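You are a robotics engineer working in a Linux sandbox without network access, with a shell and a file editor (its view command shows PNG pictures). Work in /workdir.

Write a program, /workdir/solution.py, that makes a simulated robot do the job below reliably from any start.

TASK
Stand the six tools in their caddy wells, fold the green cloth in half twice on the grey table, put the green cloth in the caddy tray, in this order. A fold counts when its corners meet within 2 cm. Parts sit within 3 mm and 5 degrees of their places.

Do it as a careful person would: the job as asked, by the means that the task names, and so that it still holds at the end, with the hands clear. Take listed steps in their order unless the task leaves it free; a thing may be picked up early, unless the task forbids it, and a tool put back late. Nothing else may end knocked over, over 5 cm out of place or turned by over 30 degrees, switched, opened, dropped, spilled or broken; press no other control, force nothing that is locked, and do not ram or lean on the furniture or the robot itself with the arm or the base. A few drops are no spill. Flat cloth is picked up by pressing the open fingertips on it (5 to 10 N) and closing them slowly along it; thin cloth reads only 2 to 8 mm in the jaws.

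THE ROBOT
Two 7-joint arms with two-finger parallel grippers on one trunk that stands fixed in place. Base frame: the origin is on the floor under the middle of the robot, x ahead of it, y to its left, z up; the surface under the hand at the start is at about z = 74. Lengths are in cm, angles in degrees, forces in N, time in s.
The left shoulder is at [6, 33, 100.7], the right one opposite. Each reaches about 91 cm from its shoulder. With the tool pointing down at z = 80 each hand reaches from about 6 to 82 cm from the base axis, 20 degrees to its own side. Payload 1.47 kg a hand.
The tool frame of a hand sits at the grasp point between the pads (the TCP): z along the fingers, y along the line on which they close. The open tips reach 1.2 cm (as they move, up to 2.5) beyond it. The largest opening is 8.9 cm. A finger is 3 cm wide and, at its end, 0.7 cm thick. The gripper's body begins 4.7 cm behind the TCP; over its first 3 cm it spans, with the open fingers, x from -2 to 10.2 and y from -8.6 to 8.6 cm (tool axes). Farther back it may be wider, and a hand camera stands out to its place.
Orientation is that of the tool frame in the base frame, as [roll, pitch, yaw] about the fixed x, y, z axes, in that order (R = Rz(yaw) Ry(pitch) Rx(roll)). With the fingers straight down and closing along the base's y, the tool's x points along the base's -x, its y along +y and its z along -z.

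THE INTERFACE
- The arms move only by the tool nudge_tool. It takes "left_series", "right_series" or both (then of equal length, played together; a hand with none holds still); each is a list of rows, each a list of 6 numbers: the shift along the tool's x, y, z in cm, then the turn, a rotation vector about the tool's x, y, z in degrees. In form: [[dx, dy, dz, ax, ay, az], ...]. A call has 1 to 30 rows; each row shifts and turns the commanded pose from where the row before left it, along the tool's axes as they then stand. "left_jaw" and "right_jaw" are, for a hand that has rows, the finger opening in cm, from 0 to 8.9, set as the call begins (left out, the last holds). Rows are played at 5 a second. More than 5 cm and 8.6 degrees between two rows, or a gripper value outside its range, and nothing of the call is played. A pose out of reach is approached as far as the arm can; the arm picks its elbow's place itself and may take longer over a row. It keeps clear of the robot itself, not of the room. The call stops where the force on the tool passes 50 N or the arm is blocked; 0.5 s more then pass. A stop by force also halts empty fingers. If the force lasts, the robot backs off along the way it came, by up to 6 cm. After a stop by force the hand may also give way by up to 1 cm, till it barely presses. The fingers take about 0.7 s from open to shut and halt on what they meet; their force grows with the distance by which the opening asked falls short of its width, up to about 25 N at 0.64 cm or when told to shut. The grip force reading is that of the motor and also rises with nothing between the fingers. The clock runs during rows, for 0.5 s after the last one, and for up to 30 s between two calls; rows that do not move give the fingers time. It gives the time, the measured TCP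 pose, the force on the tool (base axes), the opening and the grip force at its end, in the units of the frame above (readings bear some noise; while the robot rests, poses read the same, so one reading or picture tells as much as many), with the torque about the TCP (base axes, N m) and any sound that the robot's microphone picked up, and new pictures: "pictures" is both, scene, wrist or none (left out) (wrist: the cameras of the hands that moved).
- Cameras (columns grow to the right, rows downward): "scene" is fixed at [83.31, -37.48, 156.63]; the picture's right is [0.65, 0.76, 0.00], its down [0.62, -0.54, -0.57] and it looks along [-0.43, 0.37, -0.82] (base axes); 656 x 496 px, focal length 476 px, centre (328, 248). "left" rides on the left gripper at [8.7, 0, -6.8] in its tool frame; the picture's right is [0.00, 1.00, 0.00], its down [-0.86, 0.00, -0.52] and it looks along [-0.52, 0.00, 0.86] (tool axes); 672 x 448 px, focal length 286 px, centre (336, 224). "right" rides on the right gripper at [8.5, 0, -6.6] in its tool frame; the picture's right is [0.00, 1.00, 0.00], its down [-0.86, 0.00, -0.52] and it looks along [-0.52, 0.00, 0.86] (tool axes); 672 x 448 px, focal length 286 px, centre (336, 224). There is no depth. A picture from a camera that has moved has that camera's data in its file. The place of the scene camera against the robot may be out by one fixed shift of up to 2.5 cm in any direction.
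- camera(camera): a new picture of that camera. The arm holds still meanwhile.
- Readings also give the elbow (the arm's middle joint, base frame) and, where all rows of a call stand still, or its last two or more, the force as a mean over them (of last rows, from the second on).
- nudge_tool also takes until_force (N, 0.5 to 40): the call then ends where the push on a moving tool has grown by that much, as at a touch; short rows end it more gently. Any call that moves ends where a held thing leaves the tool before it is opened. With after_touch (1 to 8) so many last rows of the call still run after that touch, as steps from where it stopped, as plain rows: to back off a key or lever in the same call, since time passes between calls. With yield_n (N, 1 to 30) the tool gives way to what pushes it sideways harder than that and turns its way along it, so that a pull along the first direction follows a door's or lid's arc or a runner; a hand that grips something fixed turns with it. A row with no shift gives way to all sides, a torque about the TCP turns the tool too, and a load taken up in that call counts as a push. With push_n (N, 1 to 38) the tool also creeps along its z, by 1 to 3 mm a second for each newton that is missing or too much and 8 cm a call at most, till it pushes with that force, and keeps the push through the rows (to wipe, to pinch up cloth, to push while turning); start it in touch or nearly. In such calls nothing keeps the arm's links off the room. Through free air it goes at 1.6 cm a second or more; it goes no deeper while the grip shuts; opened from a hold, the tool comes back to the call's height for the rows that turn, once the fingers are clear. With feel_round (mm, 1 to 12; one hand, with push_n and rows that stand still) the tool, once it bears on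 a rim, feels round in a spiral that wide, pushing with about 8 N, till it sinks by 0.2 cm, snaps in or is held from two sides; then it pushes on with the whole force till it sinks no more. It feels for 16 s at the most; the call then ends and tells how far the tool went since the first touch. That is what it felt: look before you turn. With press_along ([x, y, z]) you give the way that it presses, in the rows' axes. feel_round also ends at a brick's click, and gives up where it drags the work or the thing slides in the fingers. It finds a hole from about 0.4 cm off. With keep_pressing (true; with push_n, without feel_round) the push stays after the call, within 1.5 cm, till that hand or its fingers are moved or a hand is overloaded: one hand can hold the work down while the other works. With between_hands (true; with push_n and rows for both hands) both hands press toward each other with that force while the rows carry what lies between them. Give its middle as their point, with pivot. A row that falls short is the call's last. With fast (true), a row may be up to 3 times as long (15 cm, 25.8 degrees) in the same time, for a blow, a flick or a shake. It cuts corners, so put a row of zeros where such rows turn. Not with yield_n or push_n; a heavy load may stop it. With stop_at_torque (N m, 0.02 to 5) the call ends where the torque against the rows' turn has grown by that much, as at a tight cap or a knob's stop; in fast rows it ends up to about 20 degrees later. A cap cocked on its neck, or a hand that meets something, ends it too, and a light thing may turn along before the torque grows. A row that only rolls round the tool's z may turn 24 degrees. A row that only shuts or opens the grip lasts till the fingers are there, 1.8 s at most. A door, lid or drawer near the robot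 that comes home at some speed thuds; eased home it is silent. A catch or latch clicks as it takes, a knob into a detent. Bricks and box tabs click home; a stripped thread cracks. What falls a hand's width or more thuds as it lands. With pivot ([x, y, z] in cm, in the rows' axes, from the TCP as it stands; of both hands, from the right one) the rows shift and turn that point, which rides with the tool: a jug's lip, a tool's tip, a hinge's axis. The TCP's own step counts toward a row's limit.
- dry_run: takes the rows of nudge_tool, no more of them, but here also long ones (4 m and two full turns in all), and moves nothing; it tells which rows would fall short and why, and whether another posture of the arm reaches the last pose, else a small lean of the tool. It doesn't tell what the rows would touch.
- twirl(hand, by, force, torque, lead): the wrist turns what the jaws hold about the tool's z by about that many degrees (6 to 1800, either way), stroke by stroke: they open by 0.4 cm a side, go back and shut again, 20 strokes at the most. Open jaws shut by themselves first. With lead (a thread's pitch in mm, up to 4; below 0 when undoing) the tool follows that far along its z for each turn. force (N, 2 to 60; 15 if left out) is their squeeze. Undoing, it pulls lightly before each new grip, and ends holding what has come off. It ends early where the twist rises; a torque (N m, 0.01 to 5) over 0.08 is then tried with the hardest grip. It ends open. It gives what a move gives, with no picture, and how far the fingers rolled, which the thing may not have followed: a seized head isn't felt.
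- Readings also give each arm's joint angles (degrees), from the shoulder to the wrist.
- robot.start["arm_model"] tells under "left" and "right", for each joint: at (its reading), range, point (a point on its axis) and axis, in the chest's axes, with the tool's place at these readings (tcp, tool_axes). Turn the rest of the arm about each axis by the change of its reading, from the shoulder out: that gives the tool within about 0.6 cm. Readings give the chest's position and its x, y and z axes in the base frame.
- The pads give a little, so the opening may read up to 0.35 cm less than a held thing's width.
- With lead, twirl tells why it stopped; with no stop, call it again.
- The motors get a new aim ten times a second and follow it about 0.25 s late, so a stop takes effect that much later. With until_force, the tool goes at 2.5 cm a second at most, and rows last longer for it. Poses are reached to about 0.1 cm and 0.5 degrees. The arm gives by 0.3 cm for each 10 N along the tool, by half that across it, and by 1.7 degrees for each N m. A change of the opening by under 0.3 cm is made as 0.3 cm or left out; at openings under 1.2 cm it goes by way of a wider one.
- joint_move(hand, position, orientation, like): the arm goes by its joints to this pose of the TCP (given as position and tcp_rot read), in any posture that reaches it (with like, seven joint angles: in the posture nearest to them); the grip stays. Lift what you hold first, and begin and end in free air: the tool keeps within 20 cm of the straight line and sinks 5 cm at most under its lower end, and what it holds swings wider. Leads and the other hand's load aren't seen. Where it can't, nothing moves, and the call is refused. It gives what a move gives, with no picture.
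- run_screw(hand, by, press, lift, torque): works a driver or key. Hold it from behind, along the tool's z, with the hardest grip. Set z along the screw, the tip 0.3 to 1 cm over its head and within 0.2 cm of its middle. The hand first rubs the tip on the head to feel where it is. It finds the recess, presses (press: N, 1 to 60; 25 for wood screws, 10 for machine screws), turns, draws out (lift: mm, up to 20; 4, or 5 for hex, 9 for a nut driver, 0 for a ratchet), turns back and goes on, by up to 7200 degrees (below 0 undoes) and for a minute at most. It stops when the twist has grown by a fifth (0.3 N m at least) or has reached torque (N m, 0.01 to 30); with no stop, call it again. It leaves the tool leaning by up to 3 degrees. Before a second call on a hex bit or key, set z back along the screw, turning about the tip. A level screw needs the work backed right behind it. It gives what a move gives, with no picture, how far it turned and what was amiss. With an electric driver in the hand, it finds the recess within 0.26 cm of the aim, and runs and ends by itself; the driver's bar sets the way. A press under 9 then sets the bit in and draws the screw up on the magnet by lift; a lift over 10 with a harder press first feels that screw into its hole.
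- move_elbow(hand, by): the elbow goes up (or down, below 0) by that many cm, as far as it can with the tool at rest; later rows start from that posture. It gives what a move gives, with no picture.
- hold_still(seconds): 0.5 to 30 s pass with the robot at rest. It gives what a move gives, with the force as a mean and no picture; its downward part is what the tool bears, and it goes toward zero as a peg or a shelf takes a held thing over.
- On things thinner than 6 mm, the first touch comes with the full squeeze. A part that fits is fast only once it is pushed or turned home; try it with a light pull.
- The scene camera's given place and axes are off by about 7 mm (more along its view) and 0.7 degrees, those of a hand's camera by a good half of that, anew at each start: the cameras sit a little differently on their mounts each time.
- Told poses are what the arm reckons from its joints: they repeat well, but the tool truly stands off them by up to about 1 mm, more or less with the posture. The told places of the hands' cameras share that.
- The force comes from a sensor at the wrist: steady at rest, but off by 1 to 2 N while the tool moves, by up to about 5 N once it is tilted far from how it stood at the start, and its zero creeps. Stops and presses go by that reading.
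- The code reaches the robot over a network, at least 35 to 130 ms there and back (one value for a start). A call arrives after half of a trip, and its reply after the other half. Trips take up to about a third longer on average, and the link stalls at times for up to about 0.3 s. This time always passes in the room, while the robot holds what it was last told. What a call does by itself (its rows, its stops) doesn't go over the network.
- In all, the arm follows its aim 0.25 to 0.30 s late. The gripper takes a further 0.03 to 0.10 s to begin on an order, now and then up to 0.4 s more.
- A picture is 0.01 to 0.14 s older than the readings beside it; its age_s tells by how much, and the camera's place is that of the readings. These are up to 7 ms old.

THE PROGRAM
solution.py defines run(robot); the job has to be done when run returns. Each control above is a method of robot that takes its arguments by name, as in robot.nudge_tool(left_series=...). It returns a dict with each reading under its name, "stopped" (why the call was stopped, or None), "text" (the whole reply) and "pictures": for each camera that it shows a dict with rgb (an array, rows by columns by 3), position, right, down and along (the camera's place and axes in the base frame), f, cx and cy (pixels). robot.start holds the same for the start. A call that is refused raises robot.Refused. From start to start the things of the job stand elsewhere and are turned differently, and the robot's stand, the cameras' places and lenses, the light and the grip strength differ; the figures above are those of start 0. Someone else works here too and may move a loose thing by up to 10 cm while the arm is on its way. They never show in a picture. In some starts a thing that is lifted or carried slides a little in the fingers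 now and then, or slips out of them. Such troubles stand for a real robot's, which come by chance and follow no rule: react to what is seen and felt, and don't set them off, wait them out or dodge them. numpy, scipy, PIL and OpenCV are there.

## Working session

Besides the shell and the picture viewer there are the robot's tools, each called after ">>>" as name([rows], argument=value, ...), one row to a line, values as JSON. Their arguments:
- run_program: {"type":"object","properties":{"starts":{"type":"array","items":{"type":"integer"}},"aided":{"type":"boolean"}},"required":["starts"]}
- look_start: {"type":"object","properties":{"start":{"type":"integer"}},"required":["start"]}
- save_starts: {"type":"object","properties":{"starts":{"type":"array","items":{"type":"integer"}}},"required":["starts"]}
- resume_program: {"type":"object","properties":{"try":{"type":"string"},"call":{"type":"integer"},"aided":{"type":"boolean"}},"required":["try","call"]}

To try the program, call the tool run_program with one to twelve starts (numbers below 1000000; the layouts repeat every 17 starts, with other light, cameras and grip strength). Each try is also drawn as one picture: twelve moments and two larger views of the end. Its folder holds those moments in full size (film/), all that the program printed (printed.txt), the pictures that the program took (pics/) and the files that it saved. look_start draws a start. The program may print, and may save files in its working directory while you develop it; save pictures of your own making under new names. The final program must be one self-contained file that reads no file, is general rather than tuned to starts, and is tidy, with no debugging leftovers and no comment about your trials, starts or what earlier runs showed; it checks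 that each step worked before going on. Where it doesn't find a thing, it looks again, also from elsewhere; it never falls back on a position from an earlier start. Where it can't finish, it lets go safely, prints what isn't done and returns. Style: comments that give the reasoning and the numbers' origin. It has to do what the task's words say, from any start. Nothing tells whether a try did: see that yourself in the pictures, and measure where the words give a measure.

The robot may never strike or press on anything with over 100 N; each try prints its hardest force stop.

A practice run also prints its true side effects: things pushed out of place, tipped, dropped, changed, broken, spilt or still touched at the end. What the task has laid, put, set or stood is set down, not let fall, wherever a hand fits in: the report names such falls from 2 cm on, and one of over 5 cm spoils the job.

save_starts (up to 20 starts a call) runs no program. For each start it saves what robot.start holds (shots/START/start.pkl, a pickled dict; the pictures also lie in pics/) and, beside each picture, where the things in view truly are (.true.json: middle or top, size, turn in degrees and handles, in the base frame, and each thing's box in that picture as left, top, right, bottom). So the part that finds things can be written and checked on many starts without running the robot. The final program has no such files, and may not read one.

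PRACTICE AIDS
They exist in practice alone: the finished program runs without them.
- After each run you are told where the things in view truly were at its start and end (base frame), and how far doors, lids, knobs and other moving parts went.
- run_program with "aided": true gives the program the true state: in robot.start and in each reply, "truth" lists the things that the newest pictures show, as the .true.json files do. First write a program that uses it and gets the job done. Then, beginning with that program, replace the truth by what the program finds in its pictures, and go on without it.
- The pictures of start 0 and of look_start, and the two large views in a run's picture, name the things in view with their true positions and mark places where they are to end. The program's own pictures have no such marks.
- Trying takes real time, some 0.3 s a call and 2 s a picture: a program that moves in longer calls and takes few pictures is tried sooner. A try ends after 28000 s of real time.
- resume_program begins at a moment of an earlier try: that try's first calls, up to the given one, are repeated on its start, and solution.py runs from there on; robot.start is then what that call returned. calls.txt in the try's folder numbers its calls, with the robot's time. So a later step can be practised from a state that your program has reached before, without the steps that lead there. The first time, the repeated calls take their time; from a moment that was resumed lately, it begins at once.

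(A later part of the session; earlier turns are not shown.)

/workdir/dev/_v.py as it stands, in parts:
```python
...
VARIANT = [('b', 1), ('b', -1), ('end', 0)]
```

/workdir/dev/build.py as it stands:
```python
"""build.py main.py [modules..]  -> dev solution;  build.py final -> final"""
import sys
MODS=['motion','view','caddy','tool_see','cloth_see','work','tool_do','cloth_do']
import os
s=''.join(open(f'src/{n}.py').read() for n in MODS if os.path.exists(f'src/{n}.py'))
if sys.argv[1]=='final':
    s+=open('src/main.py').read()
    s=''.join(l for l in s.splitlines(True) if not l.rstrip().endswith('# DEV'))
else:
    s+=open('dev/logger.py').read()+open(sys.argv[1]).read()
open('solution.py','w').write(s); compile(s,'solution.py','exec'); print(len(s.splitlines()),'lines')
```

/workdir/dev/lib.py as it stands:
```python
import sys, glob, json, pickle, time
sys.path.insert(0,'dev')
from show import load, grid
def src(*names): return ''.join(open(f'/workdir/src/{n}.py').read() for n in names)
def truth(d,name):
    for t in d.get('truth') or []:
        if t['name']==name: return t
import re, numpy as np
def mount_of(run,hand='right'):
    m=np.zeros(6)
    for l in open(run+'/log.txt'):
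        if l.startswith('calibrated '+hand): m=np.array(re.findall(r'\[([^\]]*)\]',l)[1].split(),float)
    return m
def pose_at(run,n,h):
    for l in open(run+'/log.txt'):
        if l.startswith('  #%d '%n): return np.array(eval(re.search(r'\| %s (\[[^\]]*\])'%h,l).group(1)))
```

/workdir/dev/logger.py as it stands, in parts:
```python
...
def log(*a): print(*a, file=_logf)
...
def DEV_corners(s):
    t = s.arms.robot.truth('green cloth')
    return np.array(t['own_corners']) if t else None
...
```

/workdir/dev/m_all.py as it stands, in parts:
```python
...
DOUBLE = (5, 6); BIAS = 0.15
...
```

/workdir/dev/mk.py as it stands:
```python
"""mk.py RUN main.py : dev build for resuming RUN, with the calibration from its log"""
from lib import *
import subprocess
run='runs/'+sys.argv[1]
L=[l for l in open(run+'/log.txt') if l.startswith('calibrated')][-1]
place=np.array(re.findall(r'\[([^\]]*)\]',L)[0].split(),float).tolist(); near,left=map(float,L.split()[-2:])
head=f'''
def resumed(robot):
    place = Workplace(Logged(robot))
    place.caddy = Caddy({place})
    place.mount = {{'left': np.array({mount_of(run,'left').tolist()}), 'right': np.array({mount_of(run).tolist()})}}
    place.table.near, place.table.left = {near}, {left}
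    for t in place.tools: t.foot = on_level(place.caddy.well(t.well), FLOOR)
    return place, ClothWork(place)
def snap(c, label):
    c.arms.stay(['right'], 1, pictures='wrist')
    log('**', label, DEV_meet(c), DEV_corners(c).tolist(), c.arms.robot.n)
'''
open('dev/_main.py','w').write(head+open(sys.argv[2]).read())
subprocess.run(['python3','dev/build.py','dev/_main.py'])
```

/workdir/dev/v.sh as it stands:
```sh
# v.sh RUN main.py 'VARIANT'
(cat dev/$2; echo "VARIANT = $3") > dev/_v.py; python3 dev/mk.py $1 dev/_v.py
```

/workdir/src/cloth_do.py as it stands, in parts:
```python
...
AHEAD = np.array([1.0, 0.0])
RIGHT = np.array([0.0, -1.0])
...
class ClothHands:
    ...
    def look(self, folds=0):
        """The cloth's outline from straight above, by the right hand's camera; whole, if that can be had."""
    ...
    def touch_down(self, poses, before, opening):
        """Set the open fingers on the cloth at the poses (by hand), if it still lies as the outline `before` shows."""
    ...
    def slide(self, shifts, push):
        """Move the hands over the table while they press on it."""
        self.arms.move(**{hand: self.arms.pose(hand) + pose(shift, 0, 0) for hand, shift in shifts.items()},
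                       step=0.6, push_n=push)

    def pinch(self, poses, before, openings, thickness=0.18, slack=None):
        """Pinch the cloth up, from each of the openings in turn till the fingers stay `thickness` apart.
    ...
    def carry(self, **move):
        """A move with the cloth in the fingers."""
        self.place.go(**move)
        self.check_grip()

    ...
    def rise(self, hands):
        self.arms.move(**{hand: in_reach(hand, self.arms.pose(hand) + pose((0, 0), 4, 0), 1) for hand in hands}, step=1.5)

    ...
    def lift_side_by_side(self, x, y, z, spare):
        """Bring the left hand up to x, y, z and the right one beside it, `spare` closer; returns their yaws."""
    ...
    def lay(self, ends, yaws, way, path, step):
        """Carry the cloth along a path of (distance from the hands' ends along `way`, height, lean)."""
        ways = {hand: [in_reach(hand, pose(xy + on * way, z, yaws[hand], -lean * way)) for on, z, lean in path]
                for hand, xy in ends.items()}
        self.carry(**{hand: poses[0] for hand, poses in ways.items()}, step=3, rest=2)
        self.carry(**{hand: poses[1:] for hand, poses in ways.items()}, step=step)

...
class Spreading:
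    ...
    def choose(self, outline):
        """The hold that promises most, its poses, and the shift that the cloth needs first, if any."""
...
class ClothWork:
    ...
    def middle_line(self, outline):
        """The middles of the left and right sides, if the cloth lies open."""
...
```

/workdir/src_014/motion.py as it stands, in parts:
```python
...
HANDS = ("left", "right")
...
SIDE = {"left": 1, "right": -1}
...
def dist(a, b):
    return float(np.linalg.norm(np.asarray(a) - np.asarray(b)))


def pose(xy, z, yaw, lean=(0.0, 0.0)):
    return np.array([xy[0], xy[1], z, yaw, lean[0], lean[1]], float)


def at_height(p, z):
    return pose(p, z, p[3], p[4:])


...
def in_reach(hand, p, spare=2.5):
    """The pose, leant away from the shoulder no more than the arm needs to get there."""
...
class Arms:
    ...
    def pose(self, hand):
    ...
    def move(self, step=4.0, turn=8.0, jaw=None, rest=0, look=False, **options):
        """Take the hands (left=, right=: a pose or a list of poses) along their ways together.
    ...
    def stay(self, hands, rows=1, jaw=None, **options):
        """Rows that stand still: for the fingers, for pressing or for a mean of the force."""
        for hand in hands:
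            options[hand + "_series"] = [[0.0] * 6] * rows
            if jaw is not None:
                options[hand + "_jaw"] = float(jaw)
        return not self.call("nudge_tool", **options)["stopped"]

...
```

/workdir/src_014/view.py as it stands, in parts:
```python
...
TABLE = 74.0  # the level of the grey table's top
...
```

```bash
cd /workdir && cat > dev/e5.py <<'EOF'
STEPS = 12; DOUBLE = (4.5, 5); BIAS = 0.15
def snap2(c, label):
    c.arms.stay(HANDS, 1, pictures='wrist')
    C = DEV_corners(c); out = []
    for h in HANDS:
        p = c.arms.pose(h); k = np.linalg.norm(C - p[:3], axis=1).argmin()
        out.append('%s %s tip %s rel %s z %.2f' % (h[0], 'ABCD'[k], p[:3].round(1), (C[k] - p[:3]).round(1), C[k][2] - 74))
    log('**', label, c.arms.robot.n, *out)
def run(robot):
    place, c = resumed(robot)
    hands, arms = c.hands, c.arms
    hands.where = np.array([42., -28]); hands.laid_at = 28
    outline = hands.look()
    hold, poses, shift = c.spreading.choose(outline)
    hands.touch_down(poses, outline, 3.2); snap2(c, 'down')
    arms.stay(poses, 2, push_n=6)
    hands.slide({hand: 1.2 * SIDE[hand] * hold.along for hand in HANDS}, 6); snap2(c, 'slack')
    arms.stay(poses, 1, jaw=0, push_n=6); snap2(c, 'shut')
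    hands.held = {h: 3.2 for h in HANDS}
    arms.move(**{hand: at_height(arms.pose(hand), p[2] + 1.5) for hand, p in poses.items()}, step=1); snap2(c, 'up1.5')
    arms.move(**{hand: at_height(arms.pose(hand), p[2] + 6) for hand, p in poses.items()}, step=1); snap2(c, 'up6')
    y = hands.line - 5.2
    yaws = hands.lift_side_by_side(hands.start + 22, y, TABLE + 35, 0.5); snap2(c, 'hang')
    wide = arms.pose("right"); wide[1] = y - 44
    arms.move(right=wide, step=0.35, until_force=1.5); snap2(c, 'taut')
    apart = dist(arms.pose("left")[:3], arms.pose("right")[:3]) - 0.6
    hang = 29.5; way = -1; x = hands.start
    ends = {"left": np.array([x, y]), "right": np.array([x, y - apart])}
    hands.lay(ends, yaws, way * AHEAD, [(on, TABLE + z, 0) for on, z in [(-hang - 4, hang + 2), (-hang - 1, hang - 1), (-hang / 2, hang / 2 - 1), (-5, 4)]], step=2.5); snap2(c, 'z4')
    for on, z in (-3.7, 2.8), (-2.5, 1.6), (0, 0.7):
        hands.carry(**{h: in_reach(h, pose(xy + on * way * AHEAD, TABLE + z, yaws[h])) for h, xy in ends.items()}, step=1.5); snap2(c, 'z%.1f' % z)
    arms.move(**{hand: at_height(arms.pose(hand), TABLE - 0.5) for hand in HANDS}, step=0.45, until_force=1.5)
    arms.stay(HANDS, 1, push_n=3); snap2(c, 'press')
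    arms.stay(HANDS, 1, jaw=3.2, push_n=3); snap2(c, 'open')
    hands.held = {}
    hands.slide({hand: way * AHEAD - SIDE[hand] * 2.5 * RIGHT for hand in HANDS}, 2); snap2(c, 'stroke')
    hands.rise(HANDS); snap2(c, 'rise')
    hands.where = np.array([42., -28]); o = hands.look(); log('** end', DEV_corners(c))
EOF
python3 dev/mk.py 025_start6 dev/e5.py
```

```text
1799 lines
```

>>> resume_program(try="025_start6", call=146, aided=true)

```text
start 6: the program crashed; ended at 397 s after 15 calls; force stops 0; side effects: cc cloth is still touched; picture: runs/026_start6/film.png
truly, at the start (base frame, cm): putty pot middle [44.4, 12.8, 76.9], turned 122.0 degrees; lens fluid bottle middle [47.6, 6.6, 77.4], turned 122.0 degrees; air blower middle [54.1, 14.2, 79.8], turned 122.0 degrees; red lens brush middle [58.0, 8.9, 78.8], turned 122.0 degrees; screen spray middle [50.2, 19.6, 79.5], turned 122.0 degrees; swab tube middle [51.3, 2.6, 78.5], turned 122.0 degrees; green cloth middle [44.3, -29.9, 75.6], its own corners [[51.2, -20.2, 74.1], [43.2, -25.9, 74.1], [33.8, -39.2, 74.1], [49.8, -34.7, 74.1]], 24% lying open; grey table top [63.5, -42.2, 74.0], turned -90.0 degrees; caddy tray top [50.3, 11.2, 74.4], turned 122.0 degrees; cleaning caddy middle [46.1, 8.6, 75.2], turned 122.0 degrees; thumb nut middle [51.3, 39.2, 83.6], turned -90.0 degrees; scrap tray middle [53.5, 30.5, 75.2], turned -90.0 degrees; battery cell middle [51.3, 42.1, 78.1], turned -90.0 degrees; contact lid middle [51.3, 45.5, 82.2], turned -90.0 degrees; cell frame middle [51.3, 45.5, 81.0], turned -90.0 degrees; scorched cell middle [51.3, 44.4, 78.1], turned -90.0 degrees
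truly, at the end (base frame, cm): putty pot middle [32.6, 7.1, 76.9], turned 122.0 degrees; lens fluid bottle middle [43.4, -0.7, 77.4], turned 160.0 degrees; air blower middle [36.0, 1.7, 79.8], turned 122.0 degrees; red lens brush middle [40.2, 4.4, 78.8], turned 122.0 degrees; screen spray middle [39.2, -3.4, 79.5], turned 121.0 degrees; swab tube middle [36.8, 9.7, 78.5], turned 121.0 degrees; green cloth middle [52.7, -36.0, 90.6], its own corners [[48.0, -42.6, 84.1], [54.2, -33.7, 75.8], [50.8, -34.5, 81.9], [49.5, -37.0, 106.6]], 15% lying open; grey table top [63.5, -42.2, 74.0], turned -90.0 degrees; caddy tray top [50.3, 11.2, 74.4], turned 122.0 degrees; cleaning caddy middle [46.1, 8.5, 75.2], turned 122.0 degrees
Traceback (most recent call last):
  File "solution.py", line 1784, in run
    yaws = hands.lift_side_by_side(hands.start + 22, y, TABLE + 35, 0.5); snap2(c, 'hang')
  File "solution.py", line 1357, in lift_side_by_side
    self.carry(**ways, step=3, rest=1)
    ~~~~~~~~~~^^^^^^^^^^^^^^^^^^^^^^^^
  File "solution.py", line 1297, in carry
    self.check_grip()
    ~~~~~~~~~~~~~~~^^
  File "solution.py", line 1301, in check_grip
    raise Setback("the cloth slipped out")
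<run_path>.Setback: the cloth slipped out
```

```bash
cd /workdir; grep -v '^      cloth' runs/026_start6/log.txt | cut -c1-260; python3 dev/show.py 4 0.5 '026_start6:5,8,10,12,14'
```

```text
work area 28.0 -11
  #1 nudge w2 t371.8 right_jaw=8.9  | r [35.85, -27.96, 111.95, -179.8, 17.8, 0.06] 3 F[0.0, -1.0, -0.4] g8.89 0.1 j7 -26.2
  hold 6.9 [ 57.95 -10.83] [ 26.54 -10.74] True 6.9 None
  hold 5.8 [ 26.54 -10.74] [ 26.28 -42.51] True 5.8 None
  hold 4.4 [ 57.95 -10.83] [ 57.88 -39.44] True 4.4 None
  #2 nudge w8 t376.0 left_jaw=3.2 right_jaw=3.2  | l [53.62, -11.43, 84.98, 89.9, -0.0, -0.1] 17 F[-0.1, 0.2, -0.1] g3.24 0.1 j7 -63.6 | r [30.71, -11.62, 84.94, -270.4, 0.0, -0.0] 17 F[-0.1, -0.7, -0.3] g3.17 0.0 j7 76.1
  same left 0.986159169550173
  same right 1.0
  PINCH l A 4.5 closing off diag 7 lean 0
  PINCH r D 4.0 closing off diag 10 lean 0
  #3 nudge w13 t380.2 until_force=4 left_jaw=3.2 right_jaw=3.2  | l [53.57, -11.45, 76.57, 89.9, -0.1, -0.1] 6 F[-0.3, 0.0, 0.1] g3.24 0.0 j7 -65.9 | r [30.64, -11.55, 76.46, -270.4, -0.0, -0.1] 6 F[-0.2, -0.6, -0.4] g3.17 0.0 j7 77.0
  #4 nudge w18 t382.3 until_force=3 TOUCH | l [53.69, -11.44, 74.13, 89.9, -0.1, -0.1] 7 F[-0.1, 0.1, 0.9] g3.24 0.0 j7 -66.2 | r [30.68, -11.51, 74.14, -269.9, 0.0, -0.1] 7 F[-0.2, -0.9, 0.4] g3.17 0.1 j7 76.3
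  #5 nudge w21 t383.1   | l [53.69, -11.44, 74.14, 89.9, -0.1, -0.1] 1 F[0.0, -0.1, 0.6] g3.24 0.0 j7 -66.2 | r [30.69, -11.52, 74.15, -269.9, 0.0, -0.1] 1 F[-0.2, -0.8, -0.1] g3.17 0.1 j7 76.3
** down 5 l A tip [ 53.7 -11.4  74.1] rel [4.4 0.4 0.1] z 0.20 r D tip [ 30.7 -11.5  74.2] rel [-4.   0.6 -0.1] z 0.10
  #6 nudge w25 t384.1 push_n=6  | l [53.71, -11.46, 74.1, 89.9, -0.0, -0.2] 2 F[-0.9, 0.6, 5.4] g3.24 0.2 j7 -66.3 | r [30.71, -11.51, 74.11, -269.9, 0.0, -0.1] 2 F[-1.8, -1.4, 6.9] g3.2 0.5 j7 76.3
  #7 nudge w29 t385.2 push_n=6  | l [52.65, -11.47, 74.1, 89.9, 0.2, -0.2] 2 F[1.0, 0.1, 5.2] g3.24 0.6 j7 -66.1 | r [31.89, -11.51, 74.11, -269.9, 0.0, -0.1] 2 F[-2.2, -0.9, 7.0] g3.2 1.0 j7 75.1
  #8 nudge w33 t386.0   | l [52.65, -11.47, 74.1, 90.0, 0.2, -0.2] 1 F[1.3, -0.1, 5.1] g3.24 0.5 j7 -66.1 | r [31.88, -11.51, 74.11, -269.9, -0.0, -0.0] 1 F[-2.1, -0.7, 7.1] g3.2 0.5 j7 75.1
** slack 8 l A tip [ 52.6 -11.5  74.1] rel [4.4 0.5 0.2] z 0.30 r D tip [ 31.9 -11.5  74.1] rel [-4.   0.6 -0. ] z 0.10
  #9 nudge w38 t387.2 push_n=6 left_jaw=0.0 right_jaw=0.0  | l [52.56, -11.5, 74.12, 90.0, 0.1, -0.2] 1 F[0.8, -0.5, 5.2] g0.0 22.3 j7 -66.0 | r [31.93, -11.49, 74.11, -269.9, 0.1, -0.1] 1 F[-1.9, -1.2, 6.8] g0.25 28.2 j7 75.1
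  #10 nudge w43 t388.0   | l [52.56, -11.5, 74.12, 90.0, 0.1, -0.2] 1 F[0.7, -0.6, 5.1] g0.0 23.1 j7 -66.0 | r [31.93, -11.49, 74.11, -269.9, 0.1, -0.1] 1 F[-2.0, -1.2, 6.9] g0.25 27.6 j7 75.1
** shut 10 l A tip [ 52.6 -11.5  74.1] rel [2.2 1.  0.9] z 1.00 r D tip [ 31.9 -11.5  74.1] rel [-2.4  0.6 -0. ] z 0.10
  #11 nudge w48 t389.1   | l [52.39, -11.4, 75.08, 89.9, -0.2, 0.1] 2 F[0.0, -0.1, -0.2] g0.0 23.1 j7 -65.6 | r [31.85, -11.51, 75.19, -269.9, -0.0, -0.0] 2 F[-0.2, -0.9, -0.7] g0.25 28.1 j7 75.2
  #12 nudge w52 t389.9   | l [52.4, -11.41, 75.11, 89.9, -0.2, 0.1] 1 F[-0.1, 0.0, -0.1] g0.0 23.1 j7 -65.6 | r [31.85, -11.52, 75.18, -269.9, -0.0, -0.0] 1 F[-0.2, -0.8, -0.6] g0.25 28.0 j7 75.2
** up1.5 12 l A tip [ 52.4 -11.4  75.1] rel [ 3.4  1.1 -0.6] z 0.50 r D tip [ 31.8 -11.5  75.2] rel [-2.4  0.6 -1.1] z 0.10
  #13 nudge w56 t390.8  stopped in row 3 (left hand): the held thing left the tool; the commanded pose is now the  | l [52.39, -11.44, 76.98, 90.0, -0.2, -0.0] 5 F[-0.1, 0.0, -0.1] g0.0 22.7 j7 -65.0 | r [31.84, -11.54, 77.13, -269.9, 0.1, 0.0] 5 F[-0.1, -0.8,
  #14 nudge w60 t391.6   | l [52.38, -11.43, 76.99, 89.9, -0.2, 0.1] 1 F[-0.1, 0.0, -0.1] g0.0 22.9 j7 -64.9 | r [31.85, -11.53, 77.14, -269.9, -0.0, -0.0] 1 F[-0.1, -0.9, -0.8] g0.25 28.2 j7 75.4
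** up6 14 l A tip [ 52.4 -11.4  77. ] rel [ 4.3  1.  -2.6] z 0.40 r D tip [ 31.8 -11.5  77.1] rel [-0.6  0.5 -2.5] z 0.60
  #15 nudge w84 t396.5   | l [49.95, -16.14, 109.05, 179.5, 9.46, -10.78] 21 F[-0.2, -0.1, -0.1] g0.0 22.9 j7 32.1 | r [50.01, -36.2, 109.01, -180.4, -0.0, -0.1] 21 F[-0.3, -0.7, -0.8] g0.25 28.1 j7 -12.1
10
```

View /workdir/viz/a.png

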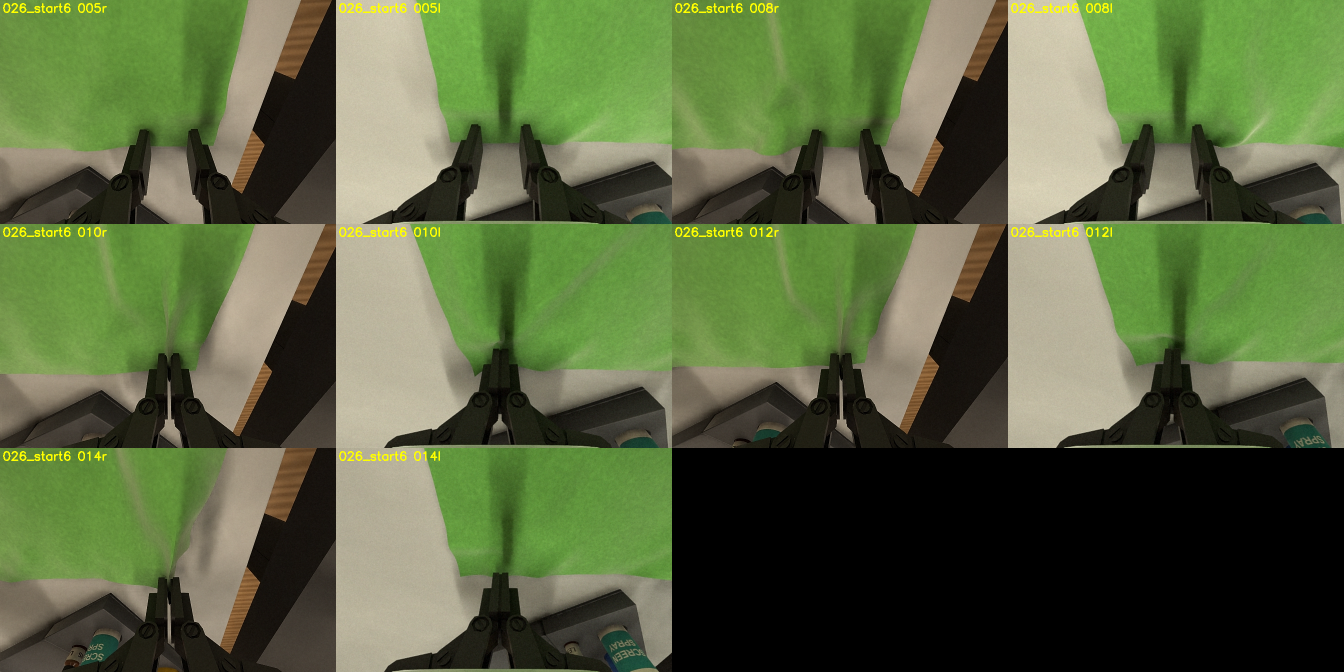

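```bash
cd /workdir && cat > dev/e5.py <<'EOF'
STEPS = 12; DOUBLE = (4.5, 5); BIAS = 0.15
def snap2(c, label):
    c.arms.stay(HANDS, 1, pictures='wrist')
    C = DEV_corners(c); out = []
    for h in HANDS:
        p = c.arms.pose(h); k = np.linalg.norm(C - p[:3], axis=1).argmin()
        out.append('%s %s tip %s rel %s z %.2f' % (h[0], 'ABCD'[k], p[:3].round(1), (C[k] - p[:3]).round(1), C[k][2] - 74))
    log('**', label, c.arms.robot.n, *out)
def run(robot):
    place, c = resumed(robot)
    hands, arms = c.hands, c.arms
    hands.where = np.array([42., -28]); hands.laid_at = 28
    outline = hands.look()
    hold, poses, shift = c.spreading.choose(outline)
    hands.pinch(poses, outline, (3.2, 3.8), slack={hand: 1.2 * SIDE[hand] * hold.along for hand in HANDS})
    y = hands.line - 5.2
    yaws = hands.lift_side_by_side(hands.start + 22, y, TABLE + 35, 0.5)
    wide = arms.pose("right"); wide[1] = y - 44
    arms.move(right=wide, step=0.35, until_force=1.5); snap2(c, 'taut')
    apart = dist(arms.pose("left")[:3], arms.pose("right")[:3]) - 0.6
    hang = 29.5; way = -1; x = hands.start
    ends = {"left": np.array([x, y]), "right": np.array([x, y - apart])}
    hands.lay(ends, yaws, way * AHEAD, [(on, TABLE + z, 0) for on, z in [(-hang - 4, hang + 2), (-hang - 1, hang - 1), (-hang / 2, hang / 2), (0, 3.6)]], step=2.5); snap2(c, 'z3.6')
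    for on, z in VARIANT:
        hands.carry(**{h: in_reach(h, pose(xy + on * way * AHEAD, TABLE + z, yaws[h])) for h, xy in ends.items()}, step=1.5); snap2(c, 'z%.1f' % z)
    arms.move(**{hand: at_height(arms.pose(hand), TABLE - 0.5) for hand in HANDS}, step=0.45, until_force=1.5)
    arms.stay(HANDS, 1, push_n=3)
    arms.stay(HANDS, 1, jaw=3.2, push_n=3); snap2(c, 'open')
    hands.held = {}
    hands.slide({hand: (1 - on) * way * AHEAD - SIDE[hand] * 2.5 * RIGHT for hand in HANDS}, 2); snap2(c, 'stroke')
    hands.rise(HANDS)
    hands.where = np.array([42., -28]); o = hands.look(); log('** end', DEV_corners(c).tolist()); c.middle_line(o)
EOF
bash dev/v.sh 025_start6 e5.py '[(-1, 2.2), (-2.5, 1.2), (-3.5, 0.6)]'
```

```text
1794 lines
```

>>> resume_program(try="025_start6", call=146, aided=true)

```text
start 6: the program ran to its end; ended at 427 s after 29 calls; force stops 0; side effects: none; picture: runs/027_start6/film.png
truly, at the start (base frame, cm): putty pot middle [44.4, 12.8, 76.9], turned 122.0 degrees; lens fluid bottle middle [47.6, 6.6, 77.4], turned 122.0 degrees; air blower middle [54.1, 14.2, 79.8], turned 122.0 degrees; red lens brush middle [58.0, 8.9, 78.8], turned 122.0 degrees; screen spray middle [50.2, 19.6, 79.5], turned 122.0 degrees; swab tube middle [51.3, 2.6, 78.5], turned 122.0 degrees; green cloth middle [44.3, -29.9, 75.6], its own corners [[51.2, -20.2, 74.1], [43.2, -25.9, 74.1], [33.8, -39.2, 74.1], [49.8, -34.7, 74.1]], 24% lying open; grey table top [63.5, -42.2, 74.0], turned -90.0 degrees; caddy tray top [50.3, 11.2, 74.4], turned 122.0 degrees; cleaning caddy middle [46.1, 8.6, 75.2], turned 122.0 degrees; thumb nut middle [51.3, 39.2, 83.6], turned -90.0 degrees; scrap tray middle [53.5, 30.5, 75.2],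 turned -90.0 degrees; battery cell middle [51.3, 42.1, 78.1], turned -90.0 degrees; contact lid middle [51.3, 45.5, 82.2], turned -90.0 degrees; cell frame middle [51.3, 45.5, 81.0], turned -90.0 degrees; scorched cell middle [51.3, 44.4, 78.1], turned -90.0 degrees
truly, at the end (base frame, cm): putty pot middle [32.6, 7.1, 76.9], turned 122.0 degrees; lens fluid bottle middle [43.4, -0.7, 77.4], turned 160.0 degrees; air blower middle [36.0, 1.7, 79.8], turned 122.0 degrees; red lens brush middle [40.2, 4.4, 78.8], turned 122.0 degrees; screen spray middle [39.2, -3.4, 79.5], turned 121.0 degrees; swab tube middle [36.8, 9.7, 78.5], turned 121.0 degrees; green cloth middle [41.7, -26.2, 74.3], its own corners [[32.0, -17.0, 74.1], [54.9, -14.1, 74.1], [57.8, -41.1, 74.7], [26.5, -41.9, 74.1]], 88% lying open; grey table top [63.5, -42.2, 74.0], turned -90.0 degrees; caddy tray top [50.3, 11.2, 74.4], turned 122.0 degrees; cleaning caddy middle [46.1, 8.5, 75.2], turned 122.0 degrees
```

```bash
cd /workdir; grep -E '^\*\*|GRIP|flaw|square' runs/027_start6/log.txt | cut -c1-260; python3 dev/show.py 4 0.5 '027_start6:11-40'
```

```text
  GRIP 3.2 6 0.29 0.25
** taut 11 l A tip [ 49.8 -16.4 109. ] rel [ 2.3  0.3 -4.9] z 30.10 r D tip [ 50.1 -37.5 109. ] rel [-0.1 -0.8 -2.5] z 32.50
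** z3.6 14 l A tip [ 28.  -16.2  77.6] rel [ 3.7  0.5 -3.5] z 0.10 r D tip [ 27.9 -36.9  77.7] rel [-0.3 -0.1 -2.7] z 1.00
** z2.2 16 l A tip [ 28.9 -16.2  76.2] rel [ 2.7  0.3 -2.1] z 0.10 r D tip [ 29.  -36.8  76.2] rel [-0.5 -0.5 -2.1] z 0.10
** z1.2 18 l A tip [ 30.5 -16.2  75.2] rel [ 2.1  0.1 -1. ] z 0.20 r D tip [ 30.5 -36.7  75.2] rel [-0.8 -1.4 -1.1] z 0.10
** z0.6 20 l A tip [ 31.4 -16.2  74.6] rel [ 1.9  0.1 -0.6] z 0.00 r D tip [ 31.5 -36.8  74.6] rel [-0.7 -2.2 -0.5] z 0.10
** open 24 l A tip [ 31.5 -16.2  74.3] rel [ 1.8 -0.6 -0.2] z 0.10 r D tip [ 31.5 -36.7  74.2] rel [-0.8 -3.6 -0.1] z 0.10
** stroke 26 l A tip [ 27.  -13.6  74.2] rel [ 4.9 -3.6 -0.1] z 0.10 r D tip [ 27.1 -39.3  74.2] rel [-0.5 -3.4 -0.1] z 0.10
** end [[32.0, -17.0, 74.1], [54.9, -14.1, 74.1], [57.8, -41.1, 74.7], [26.5, -41.9, 74.1]]
15
```

View /workdir/viz/a.png

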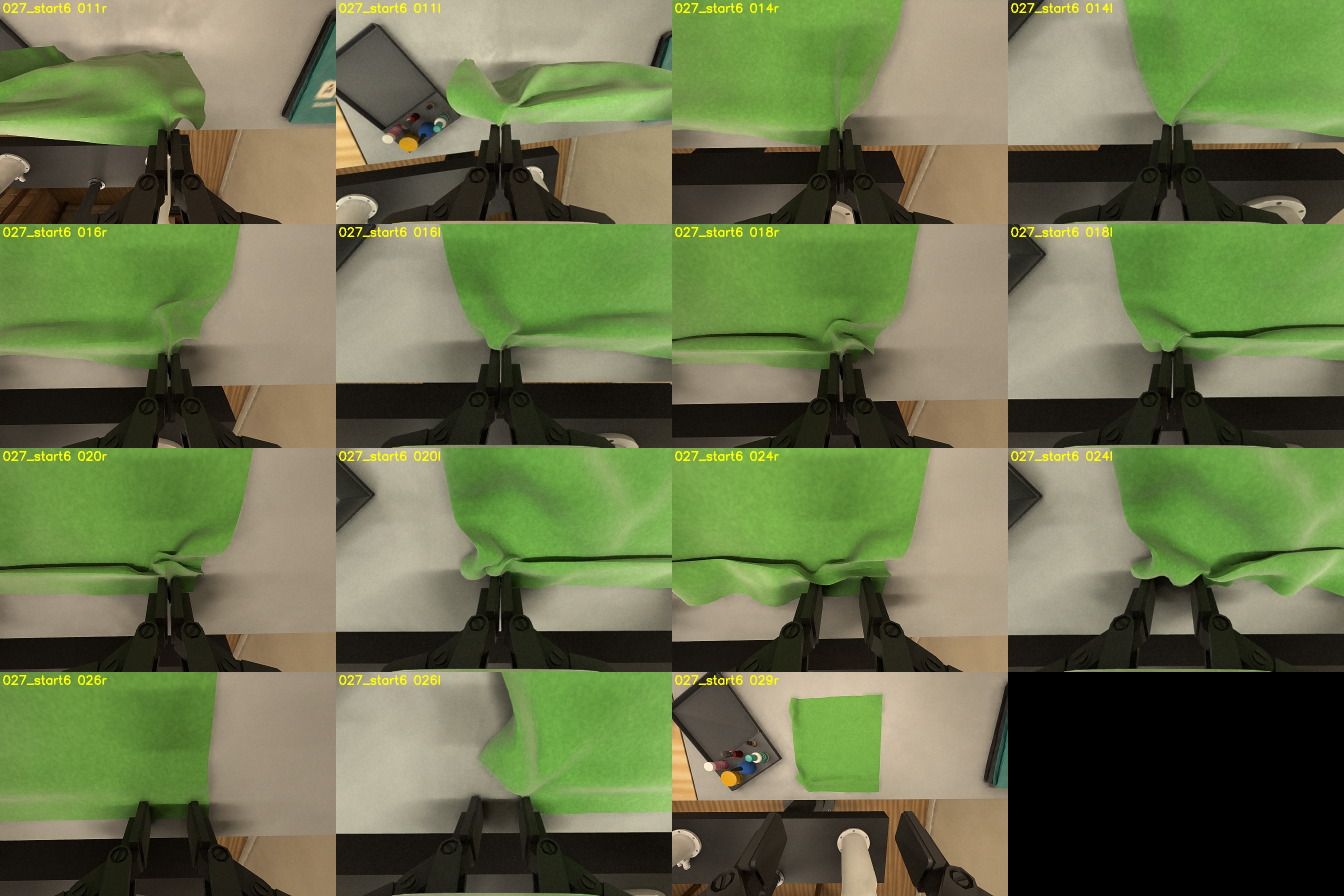

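```bash
cd /workdir && sed -n '/== fold1/,/== fold2/p' runs/025_start12/log.txt | cut -c1-250; cat dev/e3.py | head -60; python3 dev/show.py 4 0.5 '025_start12:226,240,241,253' '025_start0:207,221,222,234' '025_start8:192,206,207,219'
```

```text
== fold1 502 [15.99 31.81  0.76] MEET [0.7, 0.7, 30.6, 30.8, 30.8, 31.0] [ -4.8  -37.08] 240
  #241 nudge w1504 t594.6 right_jaw=5.0  | r [44.07, -32.55, 84.97, -179.8, 0.1, 0.2] 8 F[-0.4, 0.2, 0.5] g5.01 0.2 j7 -1.1
      cloth [[51.1, -17.6, 75.4], [51.7, -48.2, 74.8], [51.7, -48.4, 74.1], [50.6, -17.4, 74.9]] 0.5 75.9
  same right 1.0
  PINCH r D 16.6 closing off diag 23 lean 0
  #242 nudge w1508 t598.6 until_force=4 right_jaw=5.0  | r [44.07, -32.62, 76.55, -179.8, 0.2, 0.2] 6 F[-0.5, 0.1, 0.9] g5.01 0.0 j7 0.5
  #243 nudge w1512 t600.7 until_force=3 TOUCH | r [44.05, -32.64, 74.0, -180.3, 0.1, -0.2] 7 F[-0.2, 0.0, 1.9] g5.01 0.5 j7 3.0
  #244 nudge w1516 t601.7 push_n=6  | r [44.02, -32.66, 73.96, -180.3, 0.1, -0.2] 2 F[-1.6, 0.1, 6.8] g5.04 1.4 j7 2.9
  #245 nudge w1531 t604.2 push_n=6 right_jaw=0.0  | r [44.07, -32.6, 74.22, -180.1, -0.0, -0.2] 1 F[0.4, 0.4, 4.5] g0.99 26.5 j7 2.5
  GRIP 5 6 0.99
  #246 nudge w1535 t605.2   | r [44.0, -32.64, 75.28, -180.0, 0.0, -0.2] 2 F[0.1, 0.0, 0.4] g0.99 26.3 j7 2.0
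  #247 nudge w1546 t607.8   | r [43.95, -32.66, 91.53, -180.1, -0.0, -0.2] 10 F[-0.2, 0.1, 0.1] g0.99 26.2 j7 -0.9
  #248 nudge w1552 t609.8   | r [44.05, -22.9, 91.47, -180.1, -0.3, 0.3] 7 F[-0.4, -0.2, 0.1] g0.99 26.1 j7 11.4
  #249 nudge w1567 t613.6   | r [44.14, -45.62, 74.85, -180.07, 0.23, 19.8] 16 F[-0.1, 0.6, 0.6] g0.99 25.9 j7 -49.8
  #250 nudge w1571 t615.0 right_jaw=1.5  | r [44.14, -45.62, 74.85, -180.07, 0.23, 19.8] 1 F[-0.4, 0.4, 0.4] g1.47 0.1 j7 -49.8
  #251 nudge w1575 t616.0   | r [44.08, -48.04, 75.02, -180.07, 0.23, 19.8] 2 F[0.0, -0.1, 0.3] g1.47 0.0 j7 -51.5
  #252 nudge w1578 t617.2   | r [44.12, -48.08, 79.08, -180.07, 0.23, 19.8] 3 F[-0.3, 0.0, 0.6] g1.47 0.1 j7 -47.9
  #253 nudge w1581 t619.6 right_jaw=8.9  | r [38.07, -38.54, 97.93, -180.07, 17.9, 0.17] 9 F[0.1, 0.0, 0.2] g8.88 0.1 j7 -19.1
      cloth [[53.2, -33.6, 75.3], [48.3, -32.2, 74.1], [41.5, -38.5, 74.1], [38.3, -24.0, 75.0]] 0.32 78.3
  corners [[0.6, 9.2, 1.3], [-13.2, -1.9, 1.0], [-2.2, 5.0, 0.1], [1.6, -3.5, 0.1]]
== fold2 320 [24.52 16.34  4.87] MEET [5.2, 9.3, 12.7, 13.0, 14.9, 17.7] [ -5.25 -40.48] 253
def lay(c, xy, way, yaw, hang, g, push, lean=0):
    path = ((-hang-8, hang+3, 0), (-hang-6, hang, 0), (-hang+1, hang-3, 0), (0.7, 3.2, lean), (0, 1.2, lean))
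    ps = [pose(xy + on * way, TABLE + z, yaw, -l * way) for on, z, l in path]
    c.carry(right=ps[0], step=3, rest=2); snap(c, 'hang')
    if meet(c) > 6: raise GiveUp()
    c.carry(right=ps[1:], step=2)
    arms = c.arms
    arms.move(right=at_height(ps[-1], TABLE - .5), step=0.45, until_force=2)
    arms.stay(['right'], 1, push_n=push)
    arms.stay(['right'], 1, jaw=g, push_n=push); c.held = set()
    arms.move(right=at_height(arms.pose('right'), TABLE + 5), step=1.5)
def meet(c):
    k = DEV_corners(c); return np.linalg.norm(k[:, None] - k, axis=2).max()
def pinned(c, edge, way, yaw, depth, g, lean, push):
    arms = c.arms
    p = pose(edge + (g / 2 - depth) * way, TABLE, yaw, -lean * way)
    c.place.go(right=c.place.way_to('right', at_height(p, TABLE + 4)), jaw=g)
    arms.move(right=at_height(p, TABLE - .5), step=0.45, until_force=3)
    arms.stay(['right'], 2, push_n=push)
    n = int(np.ceil((g - 2) / 1.3))
    for k in np.r_[np.linspace(g, 2, n + 1)[1:], 0]:
        shift = arms.tool_axes('right').T @ on_level(-(g - max(k, .8)) / 2 * way, 0.)
        g = k
        arms.call('nudge_tool', right_series=[[float(shift[0]), float(shift[1]), 0., 0., 0., 0.]], right_jaw=float(g), push_n=push)
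def plain(c, edge, way, yaw, depth, g, lean, push):
    arms = c.arms
    p = pose(edge + (g / 2 - depth) * way, TABLE, yaw, -lean * way)
    c.place.go(right=c.place.way_to('right', at_height(p, TABLE + 4)), jaw=g)
    arms.move(right=at_height(p, TABLE - .5), step=0.45, until_force=3)
    arms.stay(['right'], 2, push_n=push)
    arms.stay(['right'], 1, jaw=0, push_n=push)
def run(robot):
    place, c = resumed(robot)
    c.folds = 2; c.where = np.array([42., -42.])
    arms = place.arms
    o = c.look(); box = o.box(RIGHT)
    for f, a in [VARIANT] * 2:
        log('==', f.__name__, a, DEV_meet(c), box.size, '%.1f' % box.misfit, DEV_corners(c).tolist(), arms.robot.n)
        if meet(c) > 4: return
        way = box.way; edge = box.to_base((box.length / 2 - .3, 0))
        yaw = c.pinch_pose('right', edge, heading(way), 4)[1][3]
        f(c, edge, way, yaw, *a); c.held = {'right'}
        snap(c, 'pinched %.2f' % arms.gap('right'))
        try:
            c.carry(right=[at_height(arms.pose('right'), TABLE + 3), pose(edge - 8 * way, TABLE + 18, yaw)], step=2)
            lay(c, edge - 2 * way, way, yaw, 13.0, a[1], a[3])
        except (Setback, GiveUp) as s:
            return
        o = c.look(); box = o.box(RIGHT)
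    log('== end', DEV_meet(c), box.size, '%.1f' % box.misfit, DEV_corners(c).tolist(), arms.robot.n)
11
```

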